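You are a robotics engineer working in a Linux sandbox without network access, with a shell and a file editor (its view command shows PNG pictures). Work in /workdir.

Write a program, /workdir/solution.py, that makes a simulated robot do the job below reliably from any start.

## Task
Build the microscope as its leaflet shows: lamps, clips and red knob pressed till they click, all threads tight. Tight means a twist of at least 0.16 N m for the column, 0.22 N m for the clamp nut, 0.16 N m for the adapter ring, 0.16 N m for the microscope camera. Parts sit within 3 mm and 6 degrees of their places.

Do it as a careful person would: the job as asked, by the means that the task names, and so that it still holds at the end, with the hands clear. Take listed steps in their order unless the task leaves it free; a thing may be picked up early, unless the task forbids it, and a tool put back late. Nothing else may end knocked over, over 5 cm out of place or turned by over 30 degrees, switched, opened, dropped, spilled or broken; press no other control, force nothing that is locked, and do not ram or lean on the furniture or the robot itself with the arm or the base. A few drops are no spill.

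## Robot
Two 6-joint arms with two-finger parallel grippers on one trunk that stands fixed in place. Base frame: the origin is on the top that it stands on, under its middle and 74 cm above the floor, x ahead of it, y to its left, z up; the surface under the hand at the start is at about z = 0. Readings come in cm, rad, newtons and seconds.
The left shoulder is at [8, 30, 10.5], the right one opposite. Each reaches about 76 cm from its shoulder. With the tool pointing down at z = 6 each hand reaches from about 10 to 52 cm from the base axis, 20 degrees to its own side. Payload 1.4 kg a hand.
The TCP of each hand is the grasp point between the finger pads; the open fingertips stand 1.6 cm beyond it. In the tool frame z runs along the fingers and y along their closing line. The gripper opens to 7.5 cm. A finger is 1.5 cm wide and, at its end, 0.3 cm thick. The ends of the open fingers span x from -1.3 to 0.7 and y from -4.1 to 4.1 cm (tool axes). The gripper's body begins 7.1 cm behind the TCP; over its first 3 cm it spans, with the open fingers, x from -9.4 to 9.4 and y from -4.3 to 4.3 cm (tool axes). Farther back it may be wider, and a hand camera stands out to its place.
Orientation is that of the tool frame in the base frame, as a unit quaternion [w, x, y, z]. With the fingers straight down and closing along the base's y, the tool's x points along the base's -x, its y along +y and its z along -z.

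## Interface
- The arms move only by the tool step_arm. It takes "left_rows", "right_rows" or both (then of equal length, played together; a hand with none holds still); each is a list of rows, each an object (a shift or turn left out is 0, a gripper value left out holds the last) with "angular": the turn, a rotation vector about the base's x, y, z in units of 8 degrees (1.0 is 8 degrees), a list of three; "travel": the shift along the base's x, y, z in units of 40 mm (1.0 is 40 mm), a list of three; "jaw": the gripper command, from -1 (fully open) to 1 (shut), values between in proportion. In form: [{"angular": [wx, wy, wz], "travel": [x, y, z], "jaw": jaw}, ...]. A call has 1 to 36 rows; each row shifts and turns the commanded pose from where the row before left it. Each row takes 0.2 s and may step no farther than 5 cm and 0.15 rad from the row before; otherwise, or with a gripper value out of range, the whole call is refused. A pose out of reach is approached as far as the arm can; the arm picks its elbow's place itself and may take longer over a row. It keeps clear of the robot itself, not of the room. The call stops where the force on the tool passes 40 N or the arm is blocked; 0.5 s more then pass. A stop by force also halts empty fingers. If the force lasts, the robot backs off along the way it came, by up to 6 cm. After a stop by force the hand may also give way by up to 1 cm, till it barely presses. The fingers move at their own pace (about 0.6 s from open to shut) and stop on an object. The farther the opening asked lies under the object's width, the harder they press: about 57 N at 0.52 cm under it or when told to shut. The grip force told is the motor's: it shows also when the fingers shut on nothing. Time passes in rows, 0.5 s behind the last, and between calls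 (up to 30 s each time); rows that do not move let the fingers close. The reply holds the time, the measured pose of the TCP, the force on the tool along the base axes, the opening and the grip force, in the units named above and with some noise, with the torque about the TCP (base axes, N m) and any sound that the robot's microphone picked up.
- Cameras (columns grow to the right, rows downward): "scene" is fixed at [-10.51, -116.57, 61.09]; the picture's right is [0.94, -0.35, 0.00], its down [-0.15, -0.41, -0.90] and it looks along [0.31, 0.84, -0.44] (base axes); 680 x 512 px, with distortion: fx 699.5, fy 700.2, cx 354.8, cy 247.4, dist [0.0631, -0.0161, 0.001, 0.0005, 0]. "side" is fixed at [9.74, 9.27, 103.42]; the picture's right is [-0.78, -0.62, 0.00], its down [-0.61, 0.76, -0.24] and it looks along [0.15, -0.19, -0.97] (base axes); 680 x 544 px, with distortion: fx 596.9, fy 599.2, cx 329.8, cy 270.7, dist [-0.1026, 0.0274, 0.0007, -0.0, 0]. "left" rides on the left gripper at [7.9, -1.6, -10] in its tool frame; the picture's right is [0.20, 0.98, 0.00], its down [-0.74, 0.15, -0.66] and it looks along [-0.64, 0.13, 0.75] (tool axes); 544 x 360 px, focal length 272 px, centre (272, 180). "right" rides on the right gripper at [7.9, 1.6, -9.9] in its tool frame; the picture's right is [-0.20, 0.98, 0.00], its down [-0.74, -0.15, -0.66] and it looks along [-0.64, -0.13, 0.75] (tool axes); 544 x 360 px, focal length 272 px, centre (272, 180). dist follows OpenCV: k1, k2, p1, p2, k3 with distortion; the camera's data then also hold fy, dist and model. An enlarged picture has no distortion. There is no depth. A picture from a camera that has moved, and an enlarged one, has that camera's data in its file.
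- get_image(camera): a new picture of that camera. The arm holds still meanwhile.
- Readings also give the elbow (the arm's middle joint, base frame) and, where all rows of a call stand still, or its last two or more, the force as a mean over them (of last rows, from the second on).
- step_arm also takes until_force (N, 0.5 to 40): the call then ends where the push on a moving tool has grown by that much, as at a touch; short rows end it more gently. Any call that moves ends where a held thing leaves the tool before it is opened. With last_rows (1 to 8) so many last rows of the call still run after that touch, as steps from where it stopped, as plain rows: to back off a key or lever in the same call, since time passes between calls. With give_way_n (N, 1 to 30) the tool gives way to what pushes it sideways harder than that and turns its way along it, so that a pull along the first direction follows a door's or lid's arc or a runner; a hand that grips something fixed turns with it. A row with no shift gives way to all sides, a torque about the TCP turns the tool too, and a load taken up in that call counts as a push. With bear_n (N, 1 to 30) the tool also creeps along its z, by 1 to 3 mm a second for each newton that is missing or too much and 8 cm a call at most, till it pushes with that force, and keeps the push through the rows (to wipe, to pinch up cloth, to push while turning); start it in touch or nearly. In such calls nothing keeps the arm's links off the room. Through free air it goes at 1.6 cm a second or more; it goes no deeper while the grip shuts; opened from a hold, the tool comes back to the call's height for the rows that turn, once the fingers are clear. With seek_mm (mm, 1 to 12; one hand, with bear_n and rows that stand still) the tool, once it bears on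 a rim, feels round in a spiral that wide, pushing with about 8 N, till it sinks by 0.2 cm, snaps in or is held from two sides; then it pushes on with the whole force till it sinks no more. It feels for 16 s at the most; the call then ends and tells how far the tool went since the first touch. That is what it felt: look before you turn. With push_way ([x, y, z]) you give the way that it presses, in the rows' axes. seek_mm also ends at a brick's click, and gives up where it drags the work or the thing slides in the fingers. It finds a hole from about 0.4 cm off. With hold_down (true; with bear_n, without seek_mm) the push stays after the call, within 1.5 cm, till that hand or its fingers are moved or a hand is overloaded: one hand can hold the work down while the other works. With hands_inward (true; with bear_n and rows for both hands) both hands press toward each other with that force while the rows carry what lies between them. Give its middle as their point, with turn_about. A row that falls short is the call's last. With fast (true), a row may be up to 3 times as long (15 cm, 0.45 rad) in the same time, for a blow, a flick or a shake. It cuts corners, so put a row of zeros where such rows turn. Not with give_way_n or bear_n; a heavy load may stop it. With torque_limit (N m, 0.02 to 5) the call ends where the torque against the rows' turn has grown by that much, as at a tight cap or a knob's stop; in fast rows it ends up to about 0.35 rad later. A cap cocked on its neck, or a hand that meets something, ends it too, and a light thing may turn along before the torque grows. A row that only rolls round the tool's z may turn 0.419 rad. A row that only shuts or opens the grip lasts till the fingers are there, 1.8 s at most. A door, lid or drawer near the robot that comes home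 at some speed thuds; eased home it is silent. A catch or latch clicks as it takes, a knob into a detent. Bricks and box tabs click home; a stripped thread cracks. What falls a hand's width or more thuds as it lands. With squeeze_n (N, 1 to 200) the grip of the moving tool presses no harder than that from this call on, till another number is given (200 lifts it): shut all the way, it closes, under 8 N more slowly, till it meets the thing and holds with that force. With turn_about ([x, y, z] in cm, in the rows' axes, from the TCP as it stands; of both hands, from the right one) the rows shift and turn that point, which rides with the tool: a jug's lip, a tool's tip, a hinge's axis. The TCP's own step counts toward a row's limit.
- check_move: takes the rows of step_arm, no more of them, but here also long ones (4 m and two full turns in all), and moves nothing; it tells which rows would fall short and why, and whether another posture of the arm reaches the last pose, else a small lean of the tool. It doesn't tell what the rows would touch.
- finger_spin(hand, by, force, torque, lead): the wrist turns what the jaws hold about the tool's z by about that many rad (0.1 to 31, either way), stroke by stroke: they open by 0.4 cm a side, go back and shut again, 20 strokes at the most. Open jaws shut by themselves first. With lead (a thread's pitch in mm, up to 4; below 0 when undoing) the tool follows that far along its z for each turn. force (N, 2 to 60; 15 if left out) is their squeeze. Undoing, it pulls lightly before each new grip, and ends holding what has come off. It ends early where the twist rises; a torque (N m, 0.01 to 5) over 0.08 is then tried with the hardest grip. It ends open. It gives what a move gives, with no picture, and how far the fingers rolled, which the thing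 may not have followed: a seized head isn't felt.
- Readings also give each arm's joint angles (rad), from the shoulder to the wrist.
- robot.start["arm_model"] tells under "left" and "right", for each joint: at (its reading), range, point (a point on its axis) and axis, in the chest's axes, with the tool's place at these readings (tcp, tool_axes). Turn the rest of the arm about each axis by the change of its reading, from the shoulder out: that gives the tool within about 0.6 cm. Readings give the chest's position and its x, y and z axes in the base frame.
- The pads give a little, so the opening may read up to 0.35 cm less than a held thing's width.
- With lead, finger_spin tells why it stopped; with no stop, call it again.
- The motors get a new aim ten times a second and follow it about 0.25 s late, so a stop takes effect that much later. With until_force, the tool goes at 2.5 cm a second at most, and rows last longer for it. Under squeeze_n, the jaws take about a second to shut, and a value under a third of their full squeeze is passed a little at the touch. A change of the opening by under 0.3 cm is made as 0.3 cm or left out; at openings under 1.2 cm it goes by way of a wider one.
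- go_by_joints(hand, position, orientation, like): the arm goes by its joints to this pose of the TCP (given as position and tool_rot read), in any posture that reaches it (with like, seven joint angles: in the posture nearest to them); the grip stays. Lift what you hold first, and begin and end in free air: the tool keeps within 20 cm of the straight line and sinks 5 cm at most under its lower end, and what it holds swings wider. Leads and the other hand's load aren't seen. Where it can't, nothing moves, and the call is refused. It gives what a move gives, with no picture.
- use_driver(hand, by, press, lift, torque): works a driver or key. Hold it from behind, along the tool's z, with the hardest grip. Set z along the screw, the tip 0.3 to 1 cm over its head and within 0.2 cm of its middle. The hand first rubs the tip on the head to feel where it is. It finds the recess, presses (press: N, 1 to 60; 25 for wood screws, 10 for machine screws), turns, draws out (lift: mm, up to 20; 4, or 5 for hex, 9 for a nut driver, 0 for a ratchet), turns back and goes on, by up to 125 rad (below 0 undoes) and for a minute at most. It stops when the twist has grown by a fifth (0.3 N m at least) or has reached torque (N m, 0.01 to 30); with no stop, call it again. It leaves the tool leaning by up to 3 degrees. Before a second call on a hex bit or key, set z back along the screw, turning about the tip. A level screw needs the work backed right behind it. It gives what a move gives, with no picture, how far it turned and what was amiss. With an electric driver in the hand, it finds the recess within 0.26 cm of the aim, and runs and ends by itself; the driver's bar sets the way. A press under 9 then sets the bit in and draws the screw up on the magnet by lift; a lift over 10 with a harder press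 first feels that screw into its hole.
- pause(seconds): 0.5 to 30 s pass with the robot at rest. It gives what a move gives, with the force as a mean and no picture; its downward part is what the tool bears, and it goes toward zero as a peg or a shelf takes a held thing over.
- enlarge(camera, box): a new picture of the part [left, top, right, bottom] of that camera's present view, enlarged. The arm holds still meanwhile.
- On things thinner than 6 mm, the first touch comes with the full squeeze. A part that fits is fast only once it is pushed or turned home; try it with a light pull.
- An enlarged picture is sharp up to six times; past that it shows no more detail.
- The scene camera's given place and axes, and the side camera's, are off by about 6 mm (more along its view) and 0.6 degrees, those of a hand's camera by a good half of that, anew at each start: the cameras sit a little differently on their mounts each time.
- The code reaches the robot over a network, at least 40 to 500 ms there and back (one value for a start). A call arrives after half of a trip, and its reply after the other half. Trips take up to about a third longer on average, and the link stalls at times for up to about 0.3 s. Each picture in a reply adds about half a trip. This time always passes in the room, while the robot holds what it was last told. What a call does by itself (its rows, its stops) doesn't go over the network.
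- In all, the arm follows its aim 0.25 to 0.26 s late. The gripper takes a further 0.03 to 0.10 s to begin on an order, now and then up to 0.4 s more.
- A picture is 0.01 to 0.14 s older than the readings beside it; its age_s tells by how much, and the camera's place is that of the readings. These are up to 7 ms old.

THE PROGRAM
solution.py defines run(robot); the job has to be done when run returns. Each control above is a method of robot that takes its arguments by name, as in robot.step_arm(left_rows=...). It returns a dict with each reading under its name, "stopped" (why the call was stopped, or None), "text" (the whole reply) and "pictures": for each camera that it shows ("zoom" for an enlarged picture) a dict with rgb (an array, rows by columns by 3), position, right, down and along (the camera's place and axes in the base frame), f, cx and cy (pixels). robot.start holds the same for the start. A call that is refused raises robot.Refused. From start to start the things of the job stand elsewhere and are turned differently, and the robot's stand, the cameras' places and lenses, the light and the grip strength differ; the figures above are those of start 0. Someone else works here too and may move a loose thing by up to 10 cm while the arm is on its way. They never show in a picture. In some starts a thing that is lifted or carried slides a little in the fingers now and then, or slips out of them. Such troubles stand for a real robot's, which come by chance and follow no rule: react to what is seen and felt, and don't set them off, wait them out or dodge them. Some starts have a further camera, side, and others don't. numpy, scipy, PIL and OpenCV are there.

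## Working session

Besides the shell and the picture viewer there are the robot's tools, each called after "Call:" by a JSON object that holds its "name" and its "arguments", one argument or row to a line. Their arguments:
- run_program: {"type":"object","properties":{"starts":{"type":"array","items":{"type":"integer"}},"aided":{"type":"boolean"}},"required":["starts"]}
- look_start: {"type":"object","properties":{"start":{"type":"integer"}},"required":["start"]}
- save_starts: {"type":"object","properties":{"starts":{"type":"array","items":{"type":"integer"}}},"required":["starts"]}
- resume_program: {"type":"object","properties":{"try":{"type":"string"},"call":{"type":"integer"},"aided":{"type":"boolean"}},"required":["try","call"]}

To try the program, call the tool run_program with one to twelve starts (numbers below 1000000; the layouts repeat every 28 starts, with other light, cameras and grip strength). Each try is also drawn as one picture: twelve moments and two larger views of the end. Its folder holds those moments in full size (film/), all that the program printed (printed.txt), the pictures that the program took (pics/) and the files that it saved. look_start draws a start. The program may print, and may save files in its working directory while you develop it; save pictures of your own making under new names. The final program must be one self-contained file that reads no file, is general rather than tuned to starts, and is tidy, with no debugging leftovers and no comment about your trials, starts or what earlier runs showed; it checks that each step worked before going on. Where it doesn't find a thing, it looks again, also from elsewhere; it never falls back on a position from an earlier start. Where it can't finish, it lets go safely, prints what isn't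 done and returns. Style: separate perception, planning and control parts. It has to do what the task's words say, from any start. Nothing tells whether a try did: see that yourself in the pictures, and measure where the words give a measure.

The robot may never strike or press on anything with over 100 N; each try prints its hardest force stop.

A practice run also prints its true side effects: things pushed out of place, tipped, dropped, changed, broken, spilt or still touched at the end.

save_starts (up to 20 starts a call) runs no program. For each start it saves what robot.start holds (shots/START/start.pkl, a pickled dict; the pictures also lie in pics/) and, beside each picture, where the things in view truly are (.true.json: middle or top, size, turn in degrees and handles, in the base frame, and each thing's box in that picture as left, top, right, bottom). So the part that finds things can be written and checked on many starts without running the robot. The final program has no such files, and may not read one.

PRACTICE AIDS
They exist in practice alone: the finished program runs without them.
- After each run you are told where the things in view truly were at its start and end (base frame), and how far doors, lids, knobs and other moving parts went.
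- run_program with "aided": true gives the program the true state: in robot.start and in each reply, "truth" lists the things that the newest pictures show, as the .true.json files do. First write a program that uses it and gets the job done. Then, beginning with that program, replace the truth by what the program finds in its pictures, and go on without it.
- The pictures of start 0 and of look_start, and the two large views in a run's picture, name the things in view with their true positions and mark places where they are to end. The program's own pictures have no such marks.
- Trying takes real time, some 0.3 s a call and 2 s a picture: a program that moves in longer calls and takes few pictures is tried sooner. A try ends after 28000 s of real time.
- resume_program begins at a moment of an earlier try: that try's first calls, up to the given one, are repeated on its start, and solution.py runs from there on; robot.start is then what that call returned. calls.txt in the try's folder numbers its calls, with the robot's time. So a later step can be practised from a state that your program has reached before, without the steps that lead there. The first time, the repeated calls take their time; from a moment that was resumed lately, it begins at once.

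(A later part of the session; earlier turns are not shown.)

```bash
cd /workdir; cat src/d_sight.py src/e_belief.py
```

```text
from c_kit import *

# =====================================================================================
# Perception, part 1: pictures, and shapes fitted to their edges.
# =====================================================================================


class View:
    """One picture of a hand's camera."""

    def __init__(self, picture, hand, camera, hidden_by=()):
        self.rgb, self.hand, self.camera, self.hidden_by = picture["rgb"], hand, camera, list(hidden_by)
        self.f, self.centre = float(picture["f"]), np.array([picture["cx"], picture["cy"]]) - 0.5
        self.size = np.array(self.rgb.shape[1::-1])
        self.tone = cv2.GaussianBlur(np.log(self.rgb.astype(np.float32) + 25), (0, 0), 0.8)
        self.level = cv2.GaussianBlur(self.rgb.astype(np.float32) / 255, (0, 0), 0.7)

    def reduced(self, times):
        small = cv2.resize(self.rgb, None, fx=1 / times, fy=1 / times, interpolation=cv2.INTER_AREA)
        cx, cy = (self.centre + 0.5) / times
        return View(dict(rgb=small, f=self.f / times, cx=cx, cy=cy), self.hand, self.camera, self.hidden_by)

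    def project(self, points):
        c = apply(inv(self.camera), points)
        return self.centre + self.f * c[..., :2] / np.maximum(c[..., 2:], 1e-3)

    def rays(self, pixels):
        return unit(np.c_[(pixels - self.centre) / self.f, np.ones(len(pixels))]) @ self.camera[:3, :3].T

    def inside(self, pixels, margin=2):
        return ((pixels > margin) & (pixels < self.size - 1 - margin)).all(-1)

    def sample(self, pixels, image=None):
        image = self.tone if image is None else image
        flat = pixels.reshape(-1, 2).astype(np.float32)
        padded = np.vstack([flat, np.zeros((-len(flat) % 1024 or 1024, 2), np.float32)]).reshape(-1, 1024, 2)
        values = cv2.remap(image, padded, None, cv2.INTER_LINEAR, borderMode=cv2.BORDER_REPLICATE)
        return values.reshape(padded.size // 2, -1)[:len(flat)].reshape(*pixels.shape[:-1], values[0, 0].size)

    def motion(self, place, points):
        """How the pixels of a thing's points move with a twist of the thing: (point, 2, 6)."""
        local = inv(self.camera) @ place
        c = apply(local, points)
        slope = np.zeros((len(c), 2, 3))
        slope[:, 0, 0] = slope[:, 1, 1] = 1
        slope[:, :, 2] = -c[:, :2] / c[:, 2:]
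        slope = (slope * self.f / c[:, 2, None, None]) @ local[:3, :3]
        return np.concatenate([slope, np.cross(points[:, None], slope)], axis=2)

    def pixel_size(self, point):
        """The length that a pixel spans at a point."""
        return max(apply(inv(self.camera), point)[2], 5.0) / self.f


class Outline:
    """The edges of a shape that should show in a view, with the colour step expected at each."""

    def __init__(self, view, shape, place, around=(), most=300, rim_only=False):
        eye, scale = view.camera[:3, 3], view.pixel_size(apply(place, shape.middle))
        points, tangents = shape.edges(place, eye, 3.0 * scale)
        keep = np.flatnonzero(view.inside(view.project(apply(place, points)), 4))
        keep = keep[thinned(len(keep), 3 * most)]
        points, tangents = points[keep], tangents[keep]
        world = apply(place, points)
        pixels = view.project(world)
        normals = unit(view.project(world + 0.01 * tangents @ place[:3, :3].T) - pixels)[:, ::-1] * (1, -1)
        probes = np.vstack([pixels + k * normals for k in (0, -1.2, 1.2, -2.6, 2.6)])
        things = [(shape, place), *around, *view.hidden_by]
        length, which, colour = (a.reshape(5, len(points), *a.shape[1:]) for a in cast(things, eye, view.rays(probes)))
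        depth = np.linalg.norm(world - eye, axis=1)
        covered = (which[1:] > 0) & (length[1:] < depth - 0.3 - 6 * scale)
        seen = (length[0] > depth - 0.06 - 2 * scale) & ~covered.any(0)
        tone = np.log(colour + 25)
        step = tone[2] - tone[1]
        steady = (np.abs(tone[3] - tone[1]).max(1) < 0.12) & (np.abs(tone[4] - tone[2]).max(1) < 0.12)
        free = (which[1] < 0) != (which[2] < 0)
        dark = np.where((which[1] < 0)[:, None], colour[2], colour[1]).max(1) < 90
        step[free] = np.where(dark[free, None], np.where(which[1, free] < 0, -0.5, 0.5)[:, None], 0)
        strength = np.linalg.norm(step, axis=1)
        jump = np.abs(np.minimum(length[1], 1e3) - np.minimum(length[2], 1e3)) > 0.6 + 12 * scale
        plain = free if rim_only else free | (strength > 0.2) | jump & (strength > 0.1)
        keep = np.flatnonzero(seen & steady & plain)
        keep = keep[thinned(len(keep), most)]
        self.view, self.points, self.normals = view, points[keep], normals[keep]
        self.step = np.where((strength[keep] > 0.45)[:, None], unit(step[keep]), 0)

    def strength(self, change):
        return np.where(self.step.any(1), np.maximum((change * self.step).sum(-1), 0), np.linalg.norm(change, axis=-1))

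    def response(self, pixels):
        """How well, from 0 to 1, the picture shows each edge at these pixels (..., edge, 2)."""
        change = self.view.sample(pixels + 0.8 * self.normals) - self.view.sample(pixels - 0.8 * self.normals)
        return np.minimum(self.strength(change) / 0.2, 1)

    def match(self, pixels, span):
        """For each edge the offset along its normal of the likeliest step in the picture (nan if none)."""
        offsets = np.arange(-np.ceil(span) - 1, np.ceil(span) + 1.01, 0.5)
        spots = pixels + offsets[:, None, None] * self.normals
        along, level = self.normals[:, ::-1] * (1, -1), self.view.level
        r = self.strength(sum(self.view.sample(spots + k * along + 0.8 * self.normals, level)
                              - self.view.sample(spots + k * along - 0.8 * self.normals, level) for k in (-1, 0, 1)) / 3)
        peak = (r[1:-1] >= r[:-2]) & (r[1:-1] > r[2:]) & (r[1:-1] > 0.022)
        near = np.exp(-0.5 * (offsets[1:-1, None] / (0.6 * span + 0.5)) ** 2)
        merit = np.where(peak, np.sqrt(np.minimum(r[1:-1], 0.25)) * near, 0)
        best, column = merit.argmax(0) + 1, np.arange(len(pixels))
        a, b, c = r[best - 1, column], r[best, column], r[best + 1, column]
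        found = offsets[best] + 0.25 * (a - c) / np.minimum(a - 2 * b + c, -1e-9)
        return np.where(merit.max(0) > 0, found, np.nan)


def thinned(count, most):
    return np.linspace(0, count - 1, min(count, most)).astype(int)


class Fit:
    """A shape's place as a picture shows it, starting from a guess and the guess's covariance.

    place is the result, information and pull its weight and gradient as twists of the shape, share the part
    of its edges that were found, and surprise how far it lies from the guess in standard deviations."""

    def __init__(self, view, shape, guess, doubt, around=(), rim_only=False):
        self.view, self.place, self.share, self.count, self.surprise = view, guess, 0.0, 0, 0.0
        scale = view.pixel_size(apply(guess, shape.middle))
        self.tolerance = max(1.0, 0.035 / scale)
        outline = Outline(view, shape, guess, around, 150, rim_only)
        if len(outline.points) < 12:
            return
        weight = np.linalg.inv(doubt + 1e-9 * np.eye(6))
        span = self.slide(outline, doubt)
        for span in np.geomspace(max(span, 3 * self.tolerance), 2 * self.tolerance, 3 if span < 7 else 5):
            outline = Outline(view, shape, self.place, around, 300, rim_only)
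            if len(outline.points) < 12:
                return
            offsets = outline.match(view.project(apply(self.place, outline.points)), span)
            slopes = np.einsum("ni,nij->nj", outline.normals, view.motion(self.place, outline.points))
            found, offsets = np.isfinite(offsets), np.nan_to_num(offsets)
            away, x = untwist(inv(guess) @ self.place), np.zeros(6)
            for width in (0.6, 0.4, 0.3, 0.3):
                w = found / (1 + ((offsets - slopes @ x) / (width * span)) ** 2) ** 2 / (0.45 * span) ** 2
                self.information = slopes.T @ (slopes * w[:, None])
                x = np.linalg.solve(self.information + weight, slopes.T @ (w * offsets) - weight @ away)
            self.place, misses = self.place @ twist(x), offsets - slopes @ x
        self.pull, self.count = slopes.T @ (w * misses), len(misses)
        self.share = (found & (np.abs(misses) < self.tolerance)).mean()
        self.surprise = np.sqrt((away + x) @ weight @ (away + x))
        self.blur(shape, scale)

    def slide(self, outline, doubt):
        """Shift the outline over the picture to its best spot; tells how many pixels edges may still be off."""
        view, middle = self.view, outline.points.mean(0, keepdims=True)
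        motion = view.motion(self.place, middle)[0]
        spread = motion @ doubt @ motion.T + np.eye(2) * 0.25
        reach = min(3.2 * np.sqrt(np.linalg.eigvalsh(spread)[1]), 70)
        if reach > 3.5:
            line = np.arange(-reach, reach + 0.1, max(1.3, reach / 30))
            shifts = np.stack(np.meshgrid(line, line), -1).reshape(-1, 2)
            odds = np.einsum("ni,ij,nj->n", shifts, np.linalg.inv(spread), shifts)
            shifts, odds = shifts[odds < 12], odds[odds < 12]
            pixels = view.project(apply(self.place, outline.points))
            merit = outline.response(pixels + shifts[:, None]).mean(1) - 0.008 * odds
            gain = doubt @ motion.T @ np.linalg.inv(spread + np.eye(2))
            self.place = self.place @ twist(doubt @ motion.T @ np.linalg.solve(spread, shifts[merit.argmax()]))
            doubt = doubt - gain @ motion @ doubt
        slopes = np.einsum("ni,nij->nj", outline.normals, view.motion(self.place, outline.points))
        return min(2.5 * np.sqrt(np.einsum("ni,ij,nj->n", slopes, doubt, slopes).max()), 14)

    def blur(self, shape, scale):
        """Allow for errors that all edges share: those of the shape's measures and of the picture's sharpness."""
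        sight = shape.middle - apply(inv(self.place), self.view.camera[:3, 3])
        slack = np.hypot(0.012, 0.12 * scale)
        floor = np.diag(np.repeat([slack, 1.3 * slack / shape.reach], 3) ** 2)
        floor[:3, :3] += np.outer(sight, sight) * (1.3 * slack / shape.reach) ** 2
        about = carry(pose(shape.middle))
        soften = np.linalg.inv(np.eye(6) + self.information @ about @ floor @ about.T)
        self.information, self.pull = soften @ self.information, soften @ self.pull
from d_sight import *

# =====================================================================================
# Perception, part 2: one Kalman filter over the arms' errors and the places of things.
# =====================================================================================


def spread(shift, turn):
    """Covariance of a twist from standard deviations (cm, degrees), each one number or three."""
    return np.diag(np.r_[np.broadcast_to(shift, 3), np.broadcast_to(turn, 3) * DEG] ** 2)


class ArmError:
    """True joint angles less read ones: offsets, sag under weight, play, and a rest that drifts with posture."""

    DRIFT = np.array([0.05, 0.05, 0.05, 0.08, 0.08, 0.08]) * DEG
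    DOUBT = np.r_[np.array([1.2, 1.5, 1.5, 2.0, 2.0, 2.0, 0.1, 0.15, 0.5, 0.5, 0.1, 0.05, 0.05]) * DEG, DRIFT]
    FREE_JOINTS = [0, 4, 5]

    def __init__(self, hand):
        self.hand, self.q, self.side_of_play = hand, None, np.zeros(6)
        self.x = np.zeros(len(self.DOUBT))

    def terms(self, q):
        eye = np.eye(6)
        return np.c_[eye, np.diag(gravity_torques(self.hand, q))[:, 1:5],
                     np.diag(-self.side_of_play)[:, self.FREE_JOINTS], eye]

    def true_joints(self, q=None):
        q = self.q if q is None else q
        return q + self.terms(q) @ self.x

    def read_joints(self, true):
        q = true - self.terms(true) @ self.x
        return true - self.terms(q) @ self.x

    def slopes(self):
        _, points, axes = chain(self.hand, self.true_joints())
        return np.c_[np.cross(points, axes), axes].T @ self.terms(self.q)


class Belief:
    """Frames hang on each other, on the table (None) or on a wrist (the hand's name)."""

    def __init__(self):
        self.cov, self.slots = np.zeros((0, 0)), {}
        self.local, self.parent = {}, {}
        self.errors = {hand: ArmError(hand) for hand in SIDE}
        self.opening = dict.fromkeys(SIDE, OPEN)
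        for hand in SIDE:
            self.renew(hand, np.diag(ArmError.DOUBT ** 2))
            self.put(hand + " fingers", np.eye(4), spread(0.04, 0.1), hand)
            self.put(hand + " eye", CAMERA_MOUNT[hand], spread((0.19, 0.19, 0.42), 0.25), hand)

    def renew(self, name, cov):
        if name not in self.slots:
            self.slots[name] = slice(len(self.cov), len(self.cov) + len(cov))
            self.cov = np.pad(self.cov, (0, len(cov)))
        slot = self.slots[name]
        self.cov[slot], self.cov[:, slot] = 0, 0
        self.cov[slot, slot] = cov

    def put(self, name, local, doubt, parent=None):
        """Set a frame afresh on its parent."""
        self.renew(name, doubt)
        self.local[name], self.parent[name] = local, parent

    def hang(self, name, parent):
        """Hang a frame on another parent where it is."""
        change = self.slopes(name, parent)
        self.local[name], self.parent[name] = inv(self.place(parent)) @ self.place(name), parent
        slot = self.slots[name]
        self.cov[slot] = change @ self.cov
        self.cov[:, slot] = self.cov @ change.T

    def loosen(self, name, doubt):
        self.cov[self.slots[name], self.slots[name]] += doubt

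    def forget(self, name):
        self.local.pop(name, None)

    def knows(self, name):
        return name in self.local

    def names(self):
        return [name for name in self.local if kind(name) in SHAPES]

    def carrier(self, name):
        """The hand that a frame hangs on, or None."""
        while name is not None and name not in SIDE:
            name = self.parent[name]
        return name

    def held(self, hand):
        return [name for name in self.names() if self.carrier(name) == hand]

    def things(self, leave_out=()):
        return [(shape_of(name), self.place(name)) for name in self.names() if name not in leave_out]

    def hand_things(self, hand, tool=None, opening=None):
        tool = self.place(hand + " fingers") if tool is None else tool
        opening = round(self.opening[hand] if opening is None else opening, 1)
        return [(fingers_shape(opening), tool), (palm_shape(opening), tool)]

    def arm_things(self, hand):
        return [*self.hand_things(hand), (camera_shape(hand), self.place(hand)),
                *link_things(hand, self.errors[hand].true_joints())]

    def place(self, name):
        if name is None:
            return np.eye(4)
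        if name in SIDE:
            return chain(name, self.errors[name].true_joints())[0]
        return self.place(self.parent[name]) @ self.local[name]

    def world_slopes(self, name):
        slopes = np.zeros((6, len(self.cov)))
        while name is not None and name not in SIDE:
            slopes[:, self.slots[name]] = carry(self.place(name))
            name = self.parent[name]
        if name is not None:
            slopes[:, self.slots[name]] = self.errors[name].slopes()
        return slopes

    def slopes(self, name, seen_from):
        """How the state moves a frame against another one, as a twist of the first."""
        return carry(inv(self.place(name))) @ (self.world_slopes(name) - self.world_slopes(seen_from))

    def doubt(self, name, seen_from):
        slopes = self.slopes(name, seen_from)
        return slopes @ self.cov @ slopes.T

    def read_joints(self, hand, q):
        error = self.errors[hand]
        if error.q is not None:
            error.side_of_play = np.clip(error.side_of_play + (q - error.q) / (0.15 * DEG), -1, 1)
            kept = np.exp(-np.abs(q - error.q) / 0.25 - np.abs(q - error.q).max() / 0.6)
            rows = np.arange(self.slots[hand].stop - 6, self.slots[hand].stop)
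            error.x[-6:] *= kept
            self.cov[rows] *= kept[:, None]
            self.cov[:, rows] *= kept
            self.cov[rows, rows] += (1 - kept ** 2) * ArmError.DRIFT ** 2 + (q != error.q) * 0.0003 ** 2
        error.q = q

    def shift(self, x):
        for name, slot in self.slots.items():
            if name in SIDE:
                self.errors[name].x += x[slot]
            elif name in self.local:
                self.local[name] = self.local[name] @ twist(x[slot])

    def fuse(self, name, seen_from, relative, information, pull=np.zeros(6)):
        """Take in a measurement of a frame's place in another frame."""
        total = np.zeros(len(self.cov))
        for _ in range(3):
            slopes = self.slopes(name, seen_from)
            miss = untwist(inv(self.place(name)) @ self.place(seen_from) @ relative) + slopes @ total
            gain = self.cov @ slopes.T @ np.linalg.inv(np.eye(6) + information @ slopes @ self.cov @ slopes.T)
            step = gain @ (information @ miss + pull) - total
            self.shift(step)
            total += step
        self.cov = self.cov - gain @ information @ slopes @ self.cov
        self.cov = (self.cov + self.cov.T) / 2
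```

```bash
cd /workdir; cat src/f_find.py src/g_plan.py
```

```text
from e_belief import *

# =====================================================================================
# Perception, part 3: searching a picture for a thing whose place is not known.
# =====================================================================================

PICTURE, FOCAL = np.array([544, 360]), 272.4
WORK_AREA = ((9.0, 53.0), (-58.0, 37.0))


class Paint:
    """Spots on a shape and round it, with the colour that the shape has there."""

    def __init__(self, view, shape, place, around=(), most=14):
        eye, middle = view.camera[:3, 3], apply(place, shape.middle)
        corners = view.project(apply(place, shape.skin(1.0)))
        low, high = corners.min(0), corners.max(0)
        step = np.sqrt(np.prod(high - low)) / 36
        grid = np.stack(np.meshgrid(*[np.arange(a - 6 * step, b + 6 * step, step) for a, b in zip(low, high)]), -1)
        rays = view.rays(grid.reshape(-1, 2))
        length, which, colour = cast([(shape, place), *around], eye, rays)
        tone = np.log(colour + 25).astype(np.float32)
        picture, own, near = tone.reshape(*grid.shape[:2], 3), (which == 0).reshape(grid.shape[:2]), np.ones((3, 3), np.uint8)
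        even = (cv2.dilate(picture, near) - cv2.erode(picture, near)).max(2) < 0.3
        inner = np.flatnonzero(cv2.erode(np.uint8(own), near) & even)
        apart = cv2.distanceTransform(np.uint8(~own), cv2.DIST_L2, 3).ravel()
        outer = np.flatnonzero((apart > 2.5) & (apart < 4.5) & (which < 0))
        hue = np.round((tone[inner, 0] - tone[inner, 2]) / 0.8) + 5 * (colour[inner].max(1) < 90)
        groups = sorted([inner[hue == h] for h in np.unique(hue)], key=len, reverse=True)
        groups = [g for g in groups if len(g) > 0.03 * len(inner)]
        random = np.random.default_rng(0)
        groups = [random.permutation(g)[:most if i == 0 else most // 3] for i, g in enumerate(groups)]
        groups.append(random.permutation(outer)[:most // 2])
        spots = np.concatenate(groups)
        depth = np.where(which[spots] == 0, length[spots], np.linalg.norm(middle - eye))
        self.points = apply(inv(place), eye + depth[:, None] * rays[spots])
        self.group = np.repeat(np.arange(len(groups)), [len(g) for g in groups])
        self.tone, self.around = tone[spots], self.group == len(groups) - 1
        self.tone[self.around] = np.median(tone[groups[0]], axis=0)

    def agreement(self, view, pixels, free):
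        """How well, from 0 to 1, the picture has these colours at the pixels (..., spot, 2) that are free."""
        miss = view.sample(pixels) - self.tone
        light = miss.mean(-1)
        hue = ((miss - light[..., None]) ** 2).sum(-1) / (0.17 + 0.3 * self.tone.std(1)) ** 2
        like = np.exp(-0.5 * (hue + (np.maximum(np.abs(light + 0.05) - 0.3, 0) / 0.2) ** 2))
        shares = [((like * free)[..., self.group == g].sum(-1) + 0.25) / (free[..., self.group == g].sum(-1) + 0.5)
                  for g in range(self.group.max() + 1)]
        merit = shares[0] * (1 - 0.5 * shares[-1])
        for share in shares[1:-1] if self.around.any() else ():
            merit = merit * (0.5 + 0.5 * share)
        return merit


def free_map(view, things):
    """A coarse picture that is 1 where no thing is in the way."""
    grid = np.stack(np.meshgrid(*[np.arange(2, n, 4) for n in view.size]), -1)
    free = cast(things, view.camera[:3, 3], view.rays(grid.reshape(-1, 2)))[1] < 0
    return cv2.erode(np.uint8(free.reshape(grid.shape[:2])), np.ones((2, 2)))


def is_free(view, free, pixels):
    cells = np.clip((pixels + 0.5) * free.shape[::-1] / view.size, 0, np.subtract(free.shape[::-1], 1)).astype(int)
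    return view.inside(pixels, 1) & (free[cells[..., 1], cells[..., 0]] > 0)


def scan(view, shape, rests, area, free, most=3):
    """The likeliest places of a shape in a view; rests are the poses that it may have over a point of the table."""
    eye = view.camera[:3, 3]
    step = max(0.1 * shape.reach, 0.18)
    spots = np.stack(np.meshgrid(*[np.arange(*span, step) for span in area], [0.0]), -1).reshape(-1, 3)
    lifted = spots + EZ * apply(rests[0], shape.middle)[2]
    spots = spots[is_free(view, free, view.project(lifted)) & (unit(eye - lifted)[:, 2] > 0.35)]
    if not len(spots):
        return []
    centre = spots[np.linalg.norm(spots - np.median(spots, axis=0), axis=1).argmin()]
    small = view.reduced(int(np.clip(0.9 * step / view.pixel_size(centre), 1, 6)))
    rests = [shifted(rest, -apply(rest, shape.middle) * (1, 1, 0)) for rest in rests]
    hopes = []
    for index, rest in enumerate(rests):
        if index % 6 == 0:
            paint = Paint(view, shape, shifted(rests[min(index + 3, len(rests) - 1)], centre))
        pixels = small.project(apply(rest, paint.points) + spots[:, None])
        shown = is_free(small, free, pixels)
        merit = paint.agreement(small, pixels, shown) * np.minimum(shown.mean(1) / 0.7, 1) ** 2
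        hopes += [(merit[i], index, spots[i]) for i in np.argsort(-merit)[:600] if merit[i] > 0.15]
    bunches = {}
    for merit, index, spot in sorted(hopes, key=lambda hope: -hope[0])[:1200]:
        bunches.setdefault((index // 6, *np.round(spot[:2] / 7)), []).append((merit, shifted(rests[index], spot)))
    peaks = []
    for bunch in list(bunches.values())[:12]:
        outline = Outline(small, shape, bunch[0][1], most=80)
        if len(outline.points) >= 12:
            pixels = small.project(np.array([apply(place, outline.points) for _, place in bunch]))
            merits = outline.response(pixels).mean(1) * np.sqrt([merit for merit, _ in bunch])
            peaks.append((merits.max(), bunch[merits.argmax()][1]))
    best = []
    for merit, place in sorted(peaks, key=lambda peak: -peak[0]):
        if all(gap(place, other)[0] > 1.0 or gap(place, other)[1] > 0.4 for _, other in best):
            best.append((merit, place))
    return [place for merit, place in best[:most] if merit > 0.6 * best[0][0]]


def in_plane(place, shift, yaw, height=0.02, tilt=0.15):
    """Covariance of a thing that stands on something level."""
    turn = carry(pose(turn=place[:3, :3].T))
    return turn @ spread((shift, shift, height), (tilt, tilt, yaw)) @ turn.T


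def likeness(fit, shape, around=()):
    """How much, from 0 to 1, a fit looks like the thing itself."""
    if fit.count < 20:
        return 0.0
    view, paint = fit.view, Paint(fit.view, shape, fit.place, [*around, *fit.view.hidden_by], 45)
    pixels = view.project(apply(fit.place, paint.points))
    skin = apply(fit.place, shape.skin(1.0))
    skin = skin[thinned(len(skin), 150)]
    shown = view.inside(view.project(skin)).mean() * share_seen(view.camera[:3, 3], skin, [*around, *view.hidden_by])
    return (fit.share * np.sqrt(paint.agreement(view, pixels, view.inside(pixels)))
            * min(1, shown / (0.6 if shape.reach > 10 else 0.8)))


class Eyes:
    """Takes pictures with the hands' cameras and keeps the belief in step with them."""

    def __init__(self, robot, belief):
        self.robot, self.belief, self.hints = robot, belief, {}

    def view(self, picture, hand):
        belief = self.belief
        return View(picture, hand, belief.place(hand + " eye"), belief.hand_things(hand) + belief.arm_things(OTHER[hand]))

    def picture(self, hand):
        return self.view(self.robot.get_image(camera=hand)["pictures"][hand], hand)

    def close_up(self, hand, points, margin=1.0):
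        """An enlarged picture round some points."""
        local = apply(inv(self.belief.place(hand + " eye")), points)
        pixels = PICTURE / 2 + FOCAL * local[:, :2] / np.maximum(local[:, 2:], 1)
        size = np.ptp(pixels, axis=0) + 2 * margin * FOCAL / max(local[:, 2].min(), 5)
        size = PICTURE * np.clip((size / PICTURE).max(), 1 / 5, 1)
        if size[0] > 0.8 * PICTURE[0]:
            return self.picture(hand)
        corner = np.clip((pixels.min(0) + pixels.max(0) - size) / 2, 0, PICTURE - size)
        reply = self.robot.enlarge(camera=hand, box=[int(a) for a in (*corner, *(corner + size))])
        return self.view(reply["pictures"]["zoom"], hand)

    def fit(self, view, name, shape=None, **options):
        belief, eye = self.belief, view.hand + " eye"
        view.camera = belief.place(eye)
        view.hidden_by = belief.hand_things(view.hand) + belief.arm_things(OTHER[view.hand])
        if name.endswith("fingers"):
            view.hidden_by = view.hidden_by[1:]
        return Fit(view, shape or shape_of(name), belief.place(name), belief.doubt(name, eye),
                   belief.things([name]), **options)

    def accept(self, name, fit):
        view = fit.view
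        self.belief.fuse(name, view.hand + " eye", inv(view.camera) @ fit.place, fit.information, fit.pull)

    def measure(self, view, name, least=0.62):
        """Fit a known thing in a view and take the result in if it is sound."""
        fit = self.fit(view, name)
        fit.sound = fit.count >= 25 and fit.share >= least and fit.surprise < 5.5
        if fit.sound:
            self.accept(name, fit)
        return fit

    def measure_fingers(self, view):
        name, opening = view.hand + " fingers", self.belief.opening[view.hand]
        fit = self.fit(view, name, fingers_shape(round(opening, 2)), rim_only=True)
        if fit.share > 0.75 and fit.surprise < 5.5:
            self.accept(name, fit)

    def measure_all(self, view):
        """Fit the known things that a view shows fairly large, the surest first."""
        belief = self.belief
        shown = [name for name in belief.names()
                 if view.inside(view.project(apply(belief.place(name), shape_of(name).middle)), -20)
                 and shape_of(name).reach > 12 * view.pixel_size(belief.place(name)[:3, 3])]
        return {name: self.measure(view, name, 0.7) for name in sorted(shown, key=lambda n: -shape_of(n).reach)}

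    def search(self, view, name, rests=None, area=WORK_AREA, sure=0.62):
        """Look for a thing anywhere in a view; an unsure sighting is kept as a hint."""
        belief, eye = self.belief, view.hand + " eye"
        shape = SHAPES["full tray"] if name == "tray" else shape_of(name)
        if rests is None:
            middle, wide = ON_TABLE[name]
            rests = [upright(0, 0, 0, yaw * DEG) for yaw in np.arange(middle - wide, middle + wide + 1, 6)]
        view.camera, others = belief.place(eye), belief.things([name])
        trials = []
        for place in scan(view, shape, rests, area, free_map(view, view.hidden_by + others)):
            belief.put(name, place, in_plane(place, 0.1 * shape.reach + 0.2, 4))
            if not any(other.distance(at, apply(place, shape.skin(1.0)), 0) < -0.35 for other, at in others):
                fit = self.fit(view, name, shape)
                trials.append((likeness(fit, shape, others), fit))
            belief.forget(name)
        merit, fit = max(trials, key=lambda trial: trial[0], default=(0, None))
        if merit > max(0.3, self.hints.get(name, (0,))[0]):
            self.hints[name] = merit, apply(fit.place, shape.middle)
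        if merit < sure:
            return False
        place = min(rests, key=lambda rest: gap(rest, fit.place)[1])
        place = shifted(turned(place, EZ * rotvec(fit.place @ inv(place))[2], place[:3, 3]), fit.place[:3, 3] * (1, 1, 0))
        belief.put(name, place, in_plane(place, 5, 8))
        self.accept(name, fit)
        self.hints.pop(name, None)
        if name == "tray":
            for part, local in ON_TRAY.items():
                belief.put(part, local, spread((0.15, 0.15, 0.03), 2.5 if "lamp" in part else (0.5, 0.5, 2.5)), "tray")
        return True
from f_find import *

# =====================================================================================
# Planning, part 1: clearance, paths and viewpoints.  Joints and poses are the true ones.
# =====================================================================================

JOINT_LEVER = np.array([42.0, 42.0, 34.0, 22.0, 18.0, 10.0])
JOINT_MARGIN = 0.05


class Trouble(Exception):
    """A step that did not come off."""


@lru_cache(1)
def keep_out():
    """Points that fence off the robot's mast, the leaflets at the back and the bench to the left."""
    up, along = np.mgrid[0:30:0.9, -34:60:0.9].reshape(2, -1)
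    leaflets = np.c_[np.where(along < 34, 51.0, 47.0) + 0.6 * up, along, up][(along < 15) | (along > 34)]
    others = Shape(box((13, 60), (37, 62), (0, 3.5), BLACK), box((50.5, 60), (14, 37), (0, 5), BLACK),
                   rod(5.0, (0, 8), BLACK), rod(2.8, (8, 60), BLACK))
    return np.vstack([leaflets, others.skin(0.9)])


class Body:
    """Balls that stand for a hand and what it holds, bunched for a quick first test."""

    def __init__(self, points, radii):
        self.points, self.radii = points, np.broadcast_to(radii, len(points))
        self.bunch = np.unique(np.floor(points / 4), axis=0, return_inverse=True)[1].ravel()
        members = [self.bunch == i for i in range(self.bunch.max() + 1)]
        self.middles = np.array([points[m].mean(0) for m in members])
        self.reaches = np.array([(np.linalg.norm(points[m] - middle, axis=1) + self.radii[m]).max()
                                 for m, middle in zip(members, self.middles)])

    def holding(self, shape, place):
        skin = apply(place, shape.skin(0.5))
        return Body(np.vstack([self.points, skin]), np.r_[self.radii, np.full(len(skin), 0.05)])


@lru_cache(64)
def hand_body(hand, opening):
    fingers = fingers_shape(opening)
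    tips, roots = fingers.skin(0.4), fingers.skin(0.9)
    groups = [(tips[tips[:, 2] > -1.0], 0.03), (roots[roots[:, 2] <= -1.0], 0.15),
              (palm_shape(opening).skin(1.3), 0.3), (camera_shape(hand).skin(1.0), 0.2)]
    return Body(np.vstack([p for p, _ in groups]), np.concatenate([np.full(len(p), r) for p, r in groups]))


def segment_distance(points, a, b):
    s = np.clip((points - a) @ (b - a) / ((b - a) @ (b - a)), 0, 1)
    return np.linalg.norm(points - a - s[:, None] * (b - a), axis=1)


class Room:
    """All that one arm has to keep clear of."""

    def __init__(self, belief, hand, leave_out=(), extra=(), other_arm=True):
        self.belief, self.hand = belief, hand
        things = belief.things([*leave_out, *belief.held(hand)])
        points = [keep_out(), *[apply(place, shape.skin(0.3 if shape.reach < 11 else 0.4)) for shape, place in things],
                  *[apply(place, shape.skin(0.9)) for shape, place in extra]]
        if other_arm:
            points += [apply(place, shape.skin(0.9)) for shape, place in belief.arm_things(OTHER[hand])]
        self.tree = cKDTree(np.vstack(points), balanced_tree=False, compact_nodes=False)

    def body(self, opening=None):
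        """The hand as it is now, with what it holds."""
        belief = self.belief
        body = hand_body(self.hand, round(belief.opening[self.hand] if opening is None else opening, 1))
        for name in belief.held(self.hand):
            body = body.holding(shape_of(name), inv(belief.place(self.hand)) @ belief.place(name))
        return body

    def reach(self, tool, margin=JOINT_MARGIN):
        """Joints for a tool pose, or None where the arm doesn't get there with some joint travel to spare."""
        q = joints_for(self.hand, tool)
        if joint_room(q) < 0 or joint_room(self.belief.errors[self.hand].read_joints(q)) < margin:
            return None
        return q

    def clearance(self, q, body, limit=3.0, floor=0.0):
        tool, joints, _ = chain(self.hand, q)
        middles = apply(tool, body.middles)
        near = self.tree.query(middles, distance_upper_bound=limit + body.reaches.max())[0] < limit + body.reaches
        own = np.minimum(segment_distance(middles, joints[0], joints[1]) - 4.6,
                         segment_distance(middles, joints[1], joints[2]) - 3.8) - 0.6 * body.reaches
        some = (near | (middles[:, 2] < floor + limit + body.reaches))[body.bunch]
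        points, radii = apply(tool, body.points[some]), body.radii[some]
        links = np.vstack([np.linspace(joints[1], joints[2], 8)[2:], np.linspace(joints[2], joints[3], 9)[1:], joints[4]])
        lens = apply(tool, camera_stalk(self.hand)[1:])
        return min(limit, own.min(), segment_distance(lens, joints[2], joints[3])[0] - 4.6,
                   (self.tree.query(points, distance_upper_bound=limit + 0.3)[0] - radii).min(initial=limit),
                   (points[:, 2] - radii).min(initial=limit + floor) - floor,
                   self.tree.query(links, distance_upper_bound=limit + LINK_RADIUS)[0].min() - LINK_RADIUS)

    def sweep(self, a, b, body):
        """How far any point of the hand goes, about, between two postures."""
        corners = body.middles[thinned(len(body.middles), 12)]
        tracks = np.array([apply(chain(self.hand, q)[0], corners) for q in np.linspace(a, b, 3)])
        return np.linalg.norm(np.diff(tracks, axis=0), axis=2).sum(0).max() * 1.1 + 1e-3

    def path(self, start, goal, body):
        """Postures from start to goal between which the arm can go straight by its joints."""
        ends = [(q, self.clearance(q, body) - 0.15) for q in (start, goal)]
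        random = np.random.default_rng(0)
        for wanted, count in ((2.2, 50), (1.8, 150), (1.0, 400)):
            def spare(q):
                need = min(wanted, *[c + 0.1 * np.linalg.norm((q - end) * JOINT_LEVER) for end, c in ends])
                return self.clearance(q, body, wanted + 2.5) - need

            def passable(a, b):
                length, s = self.sweep(a, b, body), 0.0
                while s < 1:
                    room = spare(a + s * (b - a))
                    if room < 0:
                        return False
                    s += (room + 0.25 * wanted) / length
                return True

            if passable(start, goal):
                return [start, goal]
            nodes = [start, goal] + [q for q in self.waypoints(start, goal, count, random) if spare(q) > 0.2]
            lengths = np.linalg.norm((np.array(nodes)[:, None] - nodes) * JOINT_LEVER, axis=2) ** 1.15 + 2
            checked = set()
            for _ in range(2 * count):
                before = dijkstra(lengths, indices=1, return_predecessors=True)[1]
                route = [0]
                while route[-1] != 1 and route[-1] >= 0:
                    route.append(before[route[-1]])
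                if route[-1] < 0:
                    break
                for i, j in zip(route, route[1:]):
                    if (i, j) not in checked and not passable(nodes[i], nodes[j]):
                        lengths[i, j] = lengths[j, i] = 0
                        break
                    checked.add((i, j))
                else:
                    return [nodes[i] for i in route]
        raise Trouble(f"no free path for the {self.hand} arm")

    def waypoints(self, start, goal, count, random):
        """Postures to route through: the ends raised or drawn back, and random ones round the direct way."""
        found = []
        for q in (start, goal):
            tool = chain(self.hand, q)[0]
            found += [self.reach(shifted(tool, far * way)) for far in (2.5, 6) for way in (EZ, -tool[:3, 2])]
        for _ in range(count):
            s, wide = np.clip(random.uniform(-0.3, 1.3), 0, 1), random.uniform(0.1, 1)
            q = start + s * (goal - start) + wide * random.normal((0, -0.25, -0.1, -0.1, 0, 0), (0.2, 0.3, 0.3, 0.3, 0.25, 0.3))
            found.append(np.clip(q, JOINT_LOW + 0.12, JOINT_HIGH - 0.12))
        return [q for q in found if q is not None and knuckle_out(self.hand, q) > 7]


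def knuckle_out(hand, q):
    _, joints, axes = chain(hand, q)
    return (joints[4] - joints[0]) @ np.cross(axes[1], EZ)


def effort(a, b):
    return np.linalg.norm((a - b) * JOINT_LEVER)


def viewpoint(room, points, distance, dislike, things=(), tried=()):
    """A posture from which the hand's camera sees some points; dislike rates directions from them to the eye."""
    belief, hand, target = room.belief, room.hand, np.mean(points, axis=0)
    now, mount, body = belief.errors[hand].true_joints(), belief.local[hand + " eye"], room.body()
    options = []
    for heading in np.arange(0, 360, 15) * DEG:
        for lean in np.arange(-50, 71, 10) * DEG:
            turn = tool_turn(heading, lean)
            for column in (0, -0.55, 0.55):
                ray = unit((column, -0.3, 1))
                way = -turn @ mount[:3, :3] @ ray
                rating = dislike(way) + sum(3 * max(0, way @ old - 0.8) / 0.2 for old in tried)
                for far in (0.85, 1, 1.2, 1.5, 1.9) if rating < 9 else ():
                    q = joints_for(hand, pose(target - turn @ apply(mount, ray * far * distance), turn))
                    if joint_room(q) > 0.12:
                        options.append((rating + 2 * abs(far - 1) + abs(column) + effort(q, now) / 60, q))
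    best, least = None, np.inf
    for cost, q in sorted(options, key=lambda option: option[0]):
        if cost >= least:
            break
        if knuckle_out(hand, q) > 8 and room.clearance(q, body) > 2.0:
            cost += 4 * (1 - share_seen(apply(chain(hand, q)[0], mount[:3, 3]), np.array(points), things))
            if cost < least:
                best, least = q, cost
    if best is None:
        raise Trouble(f"no viewpoint for the {hand} camera")
    return best
```

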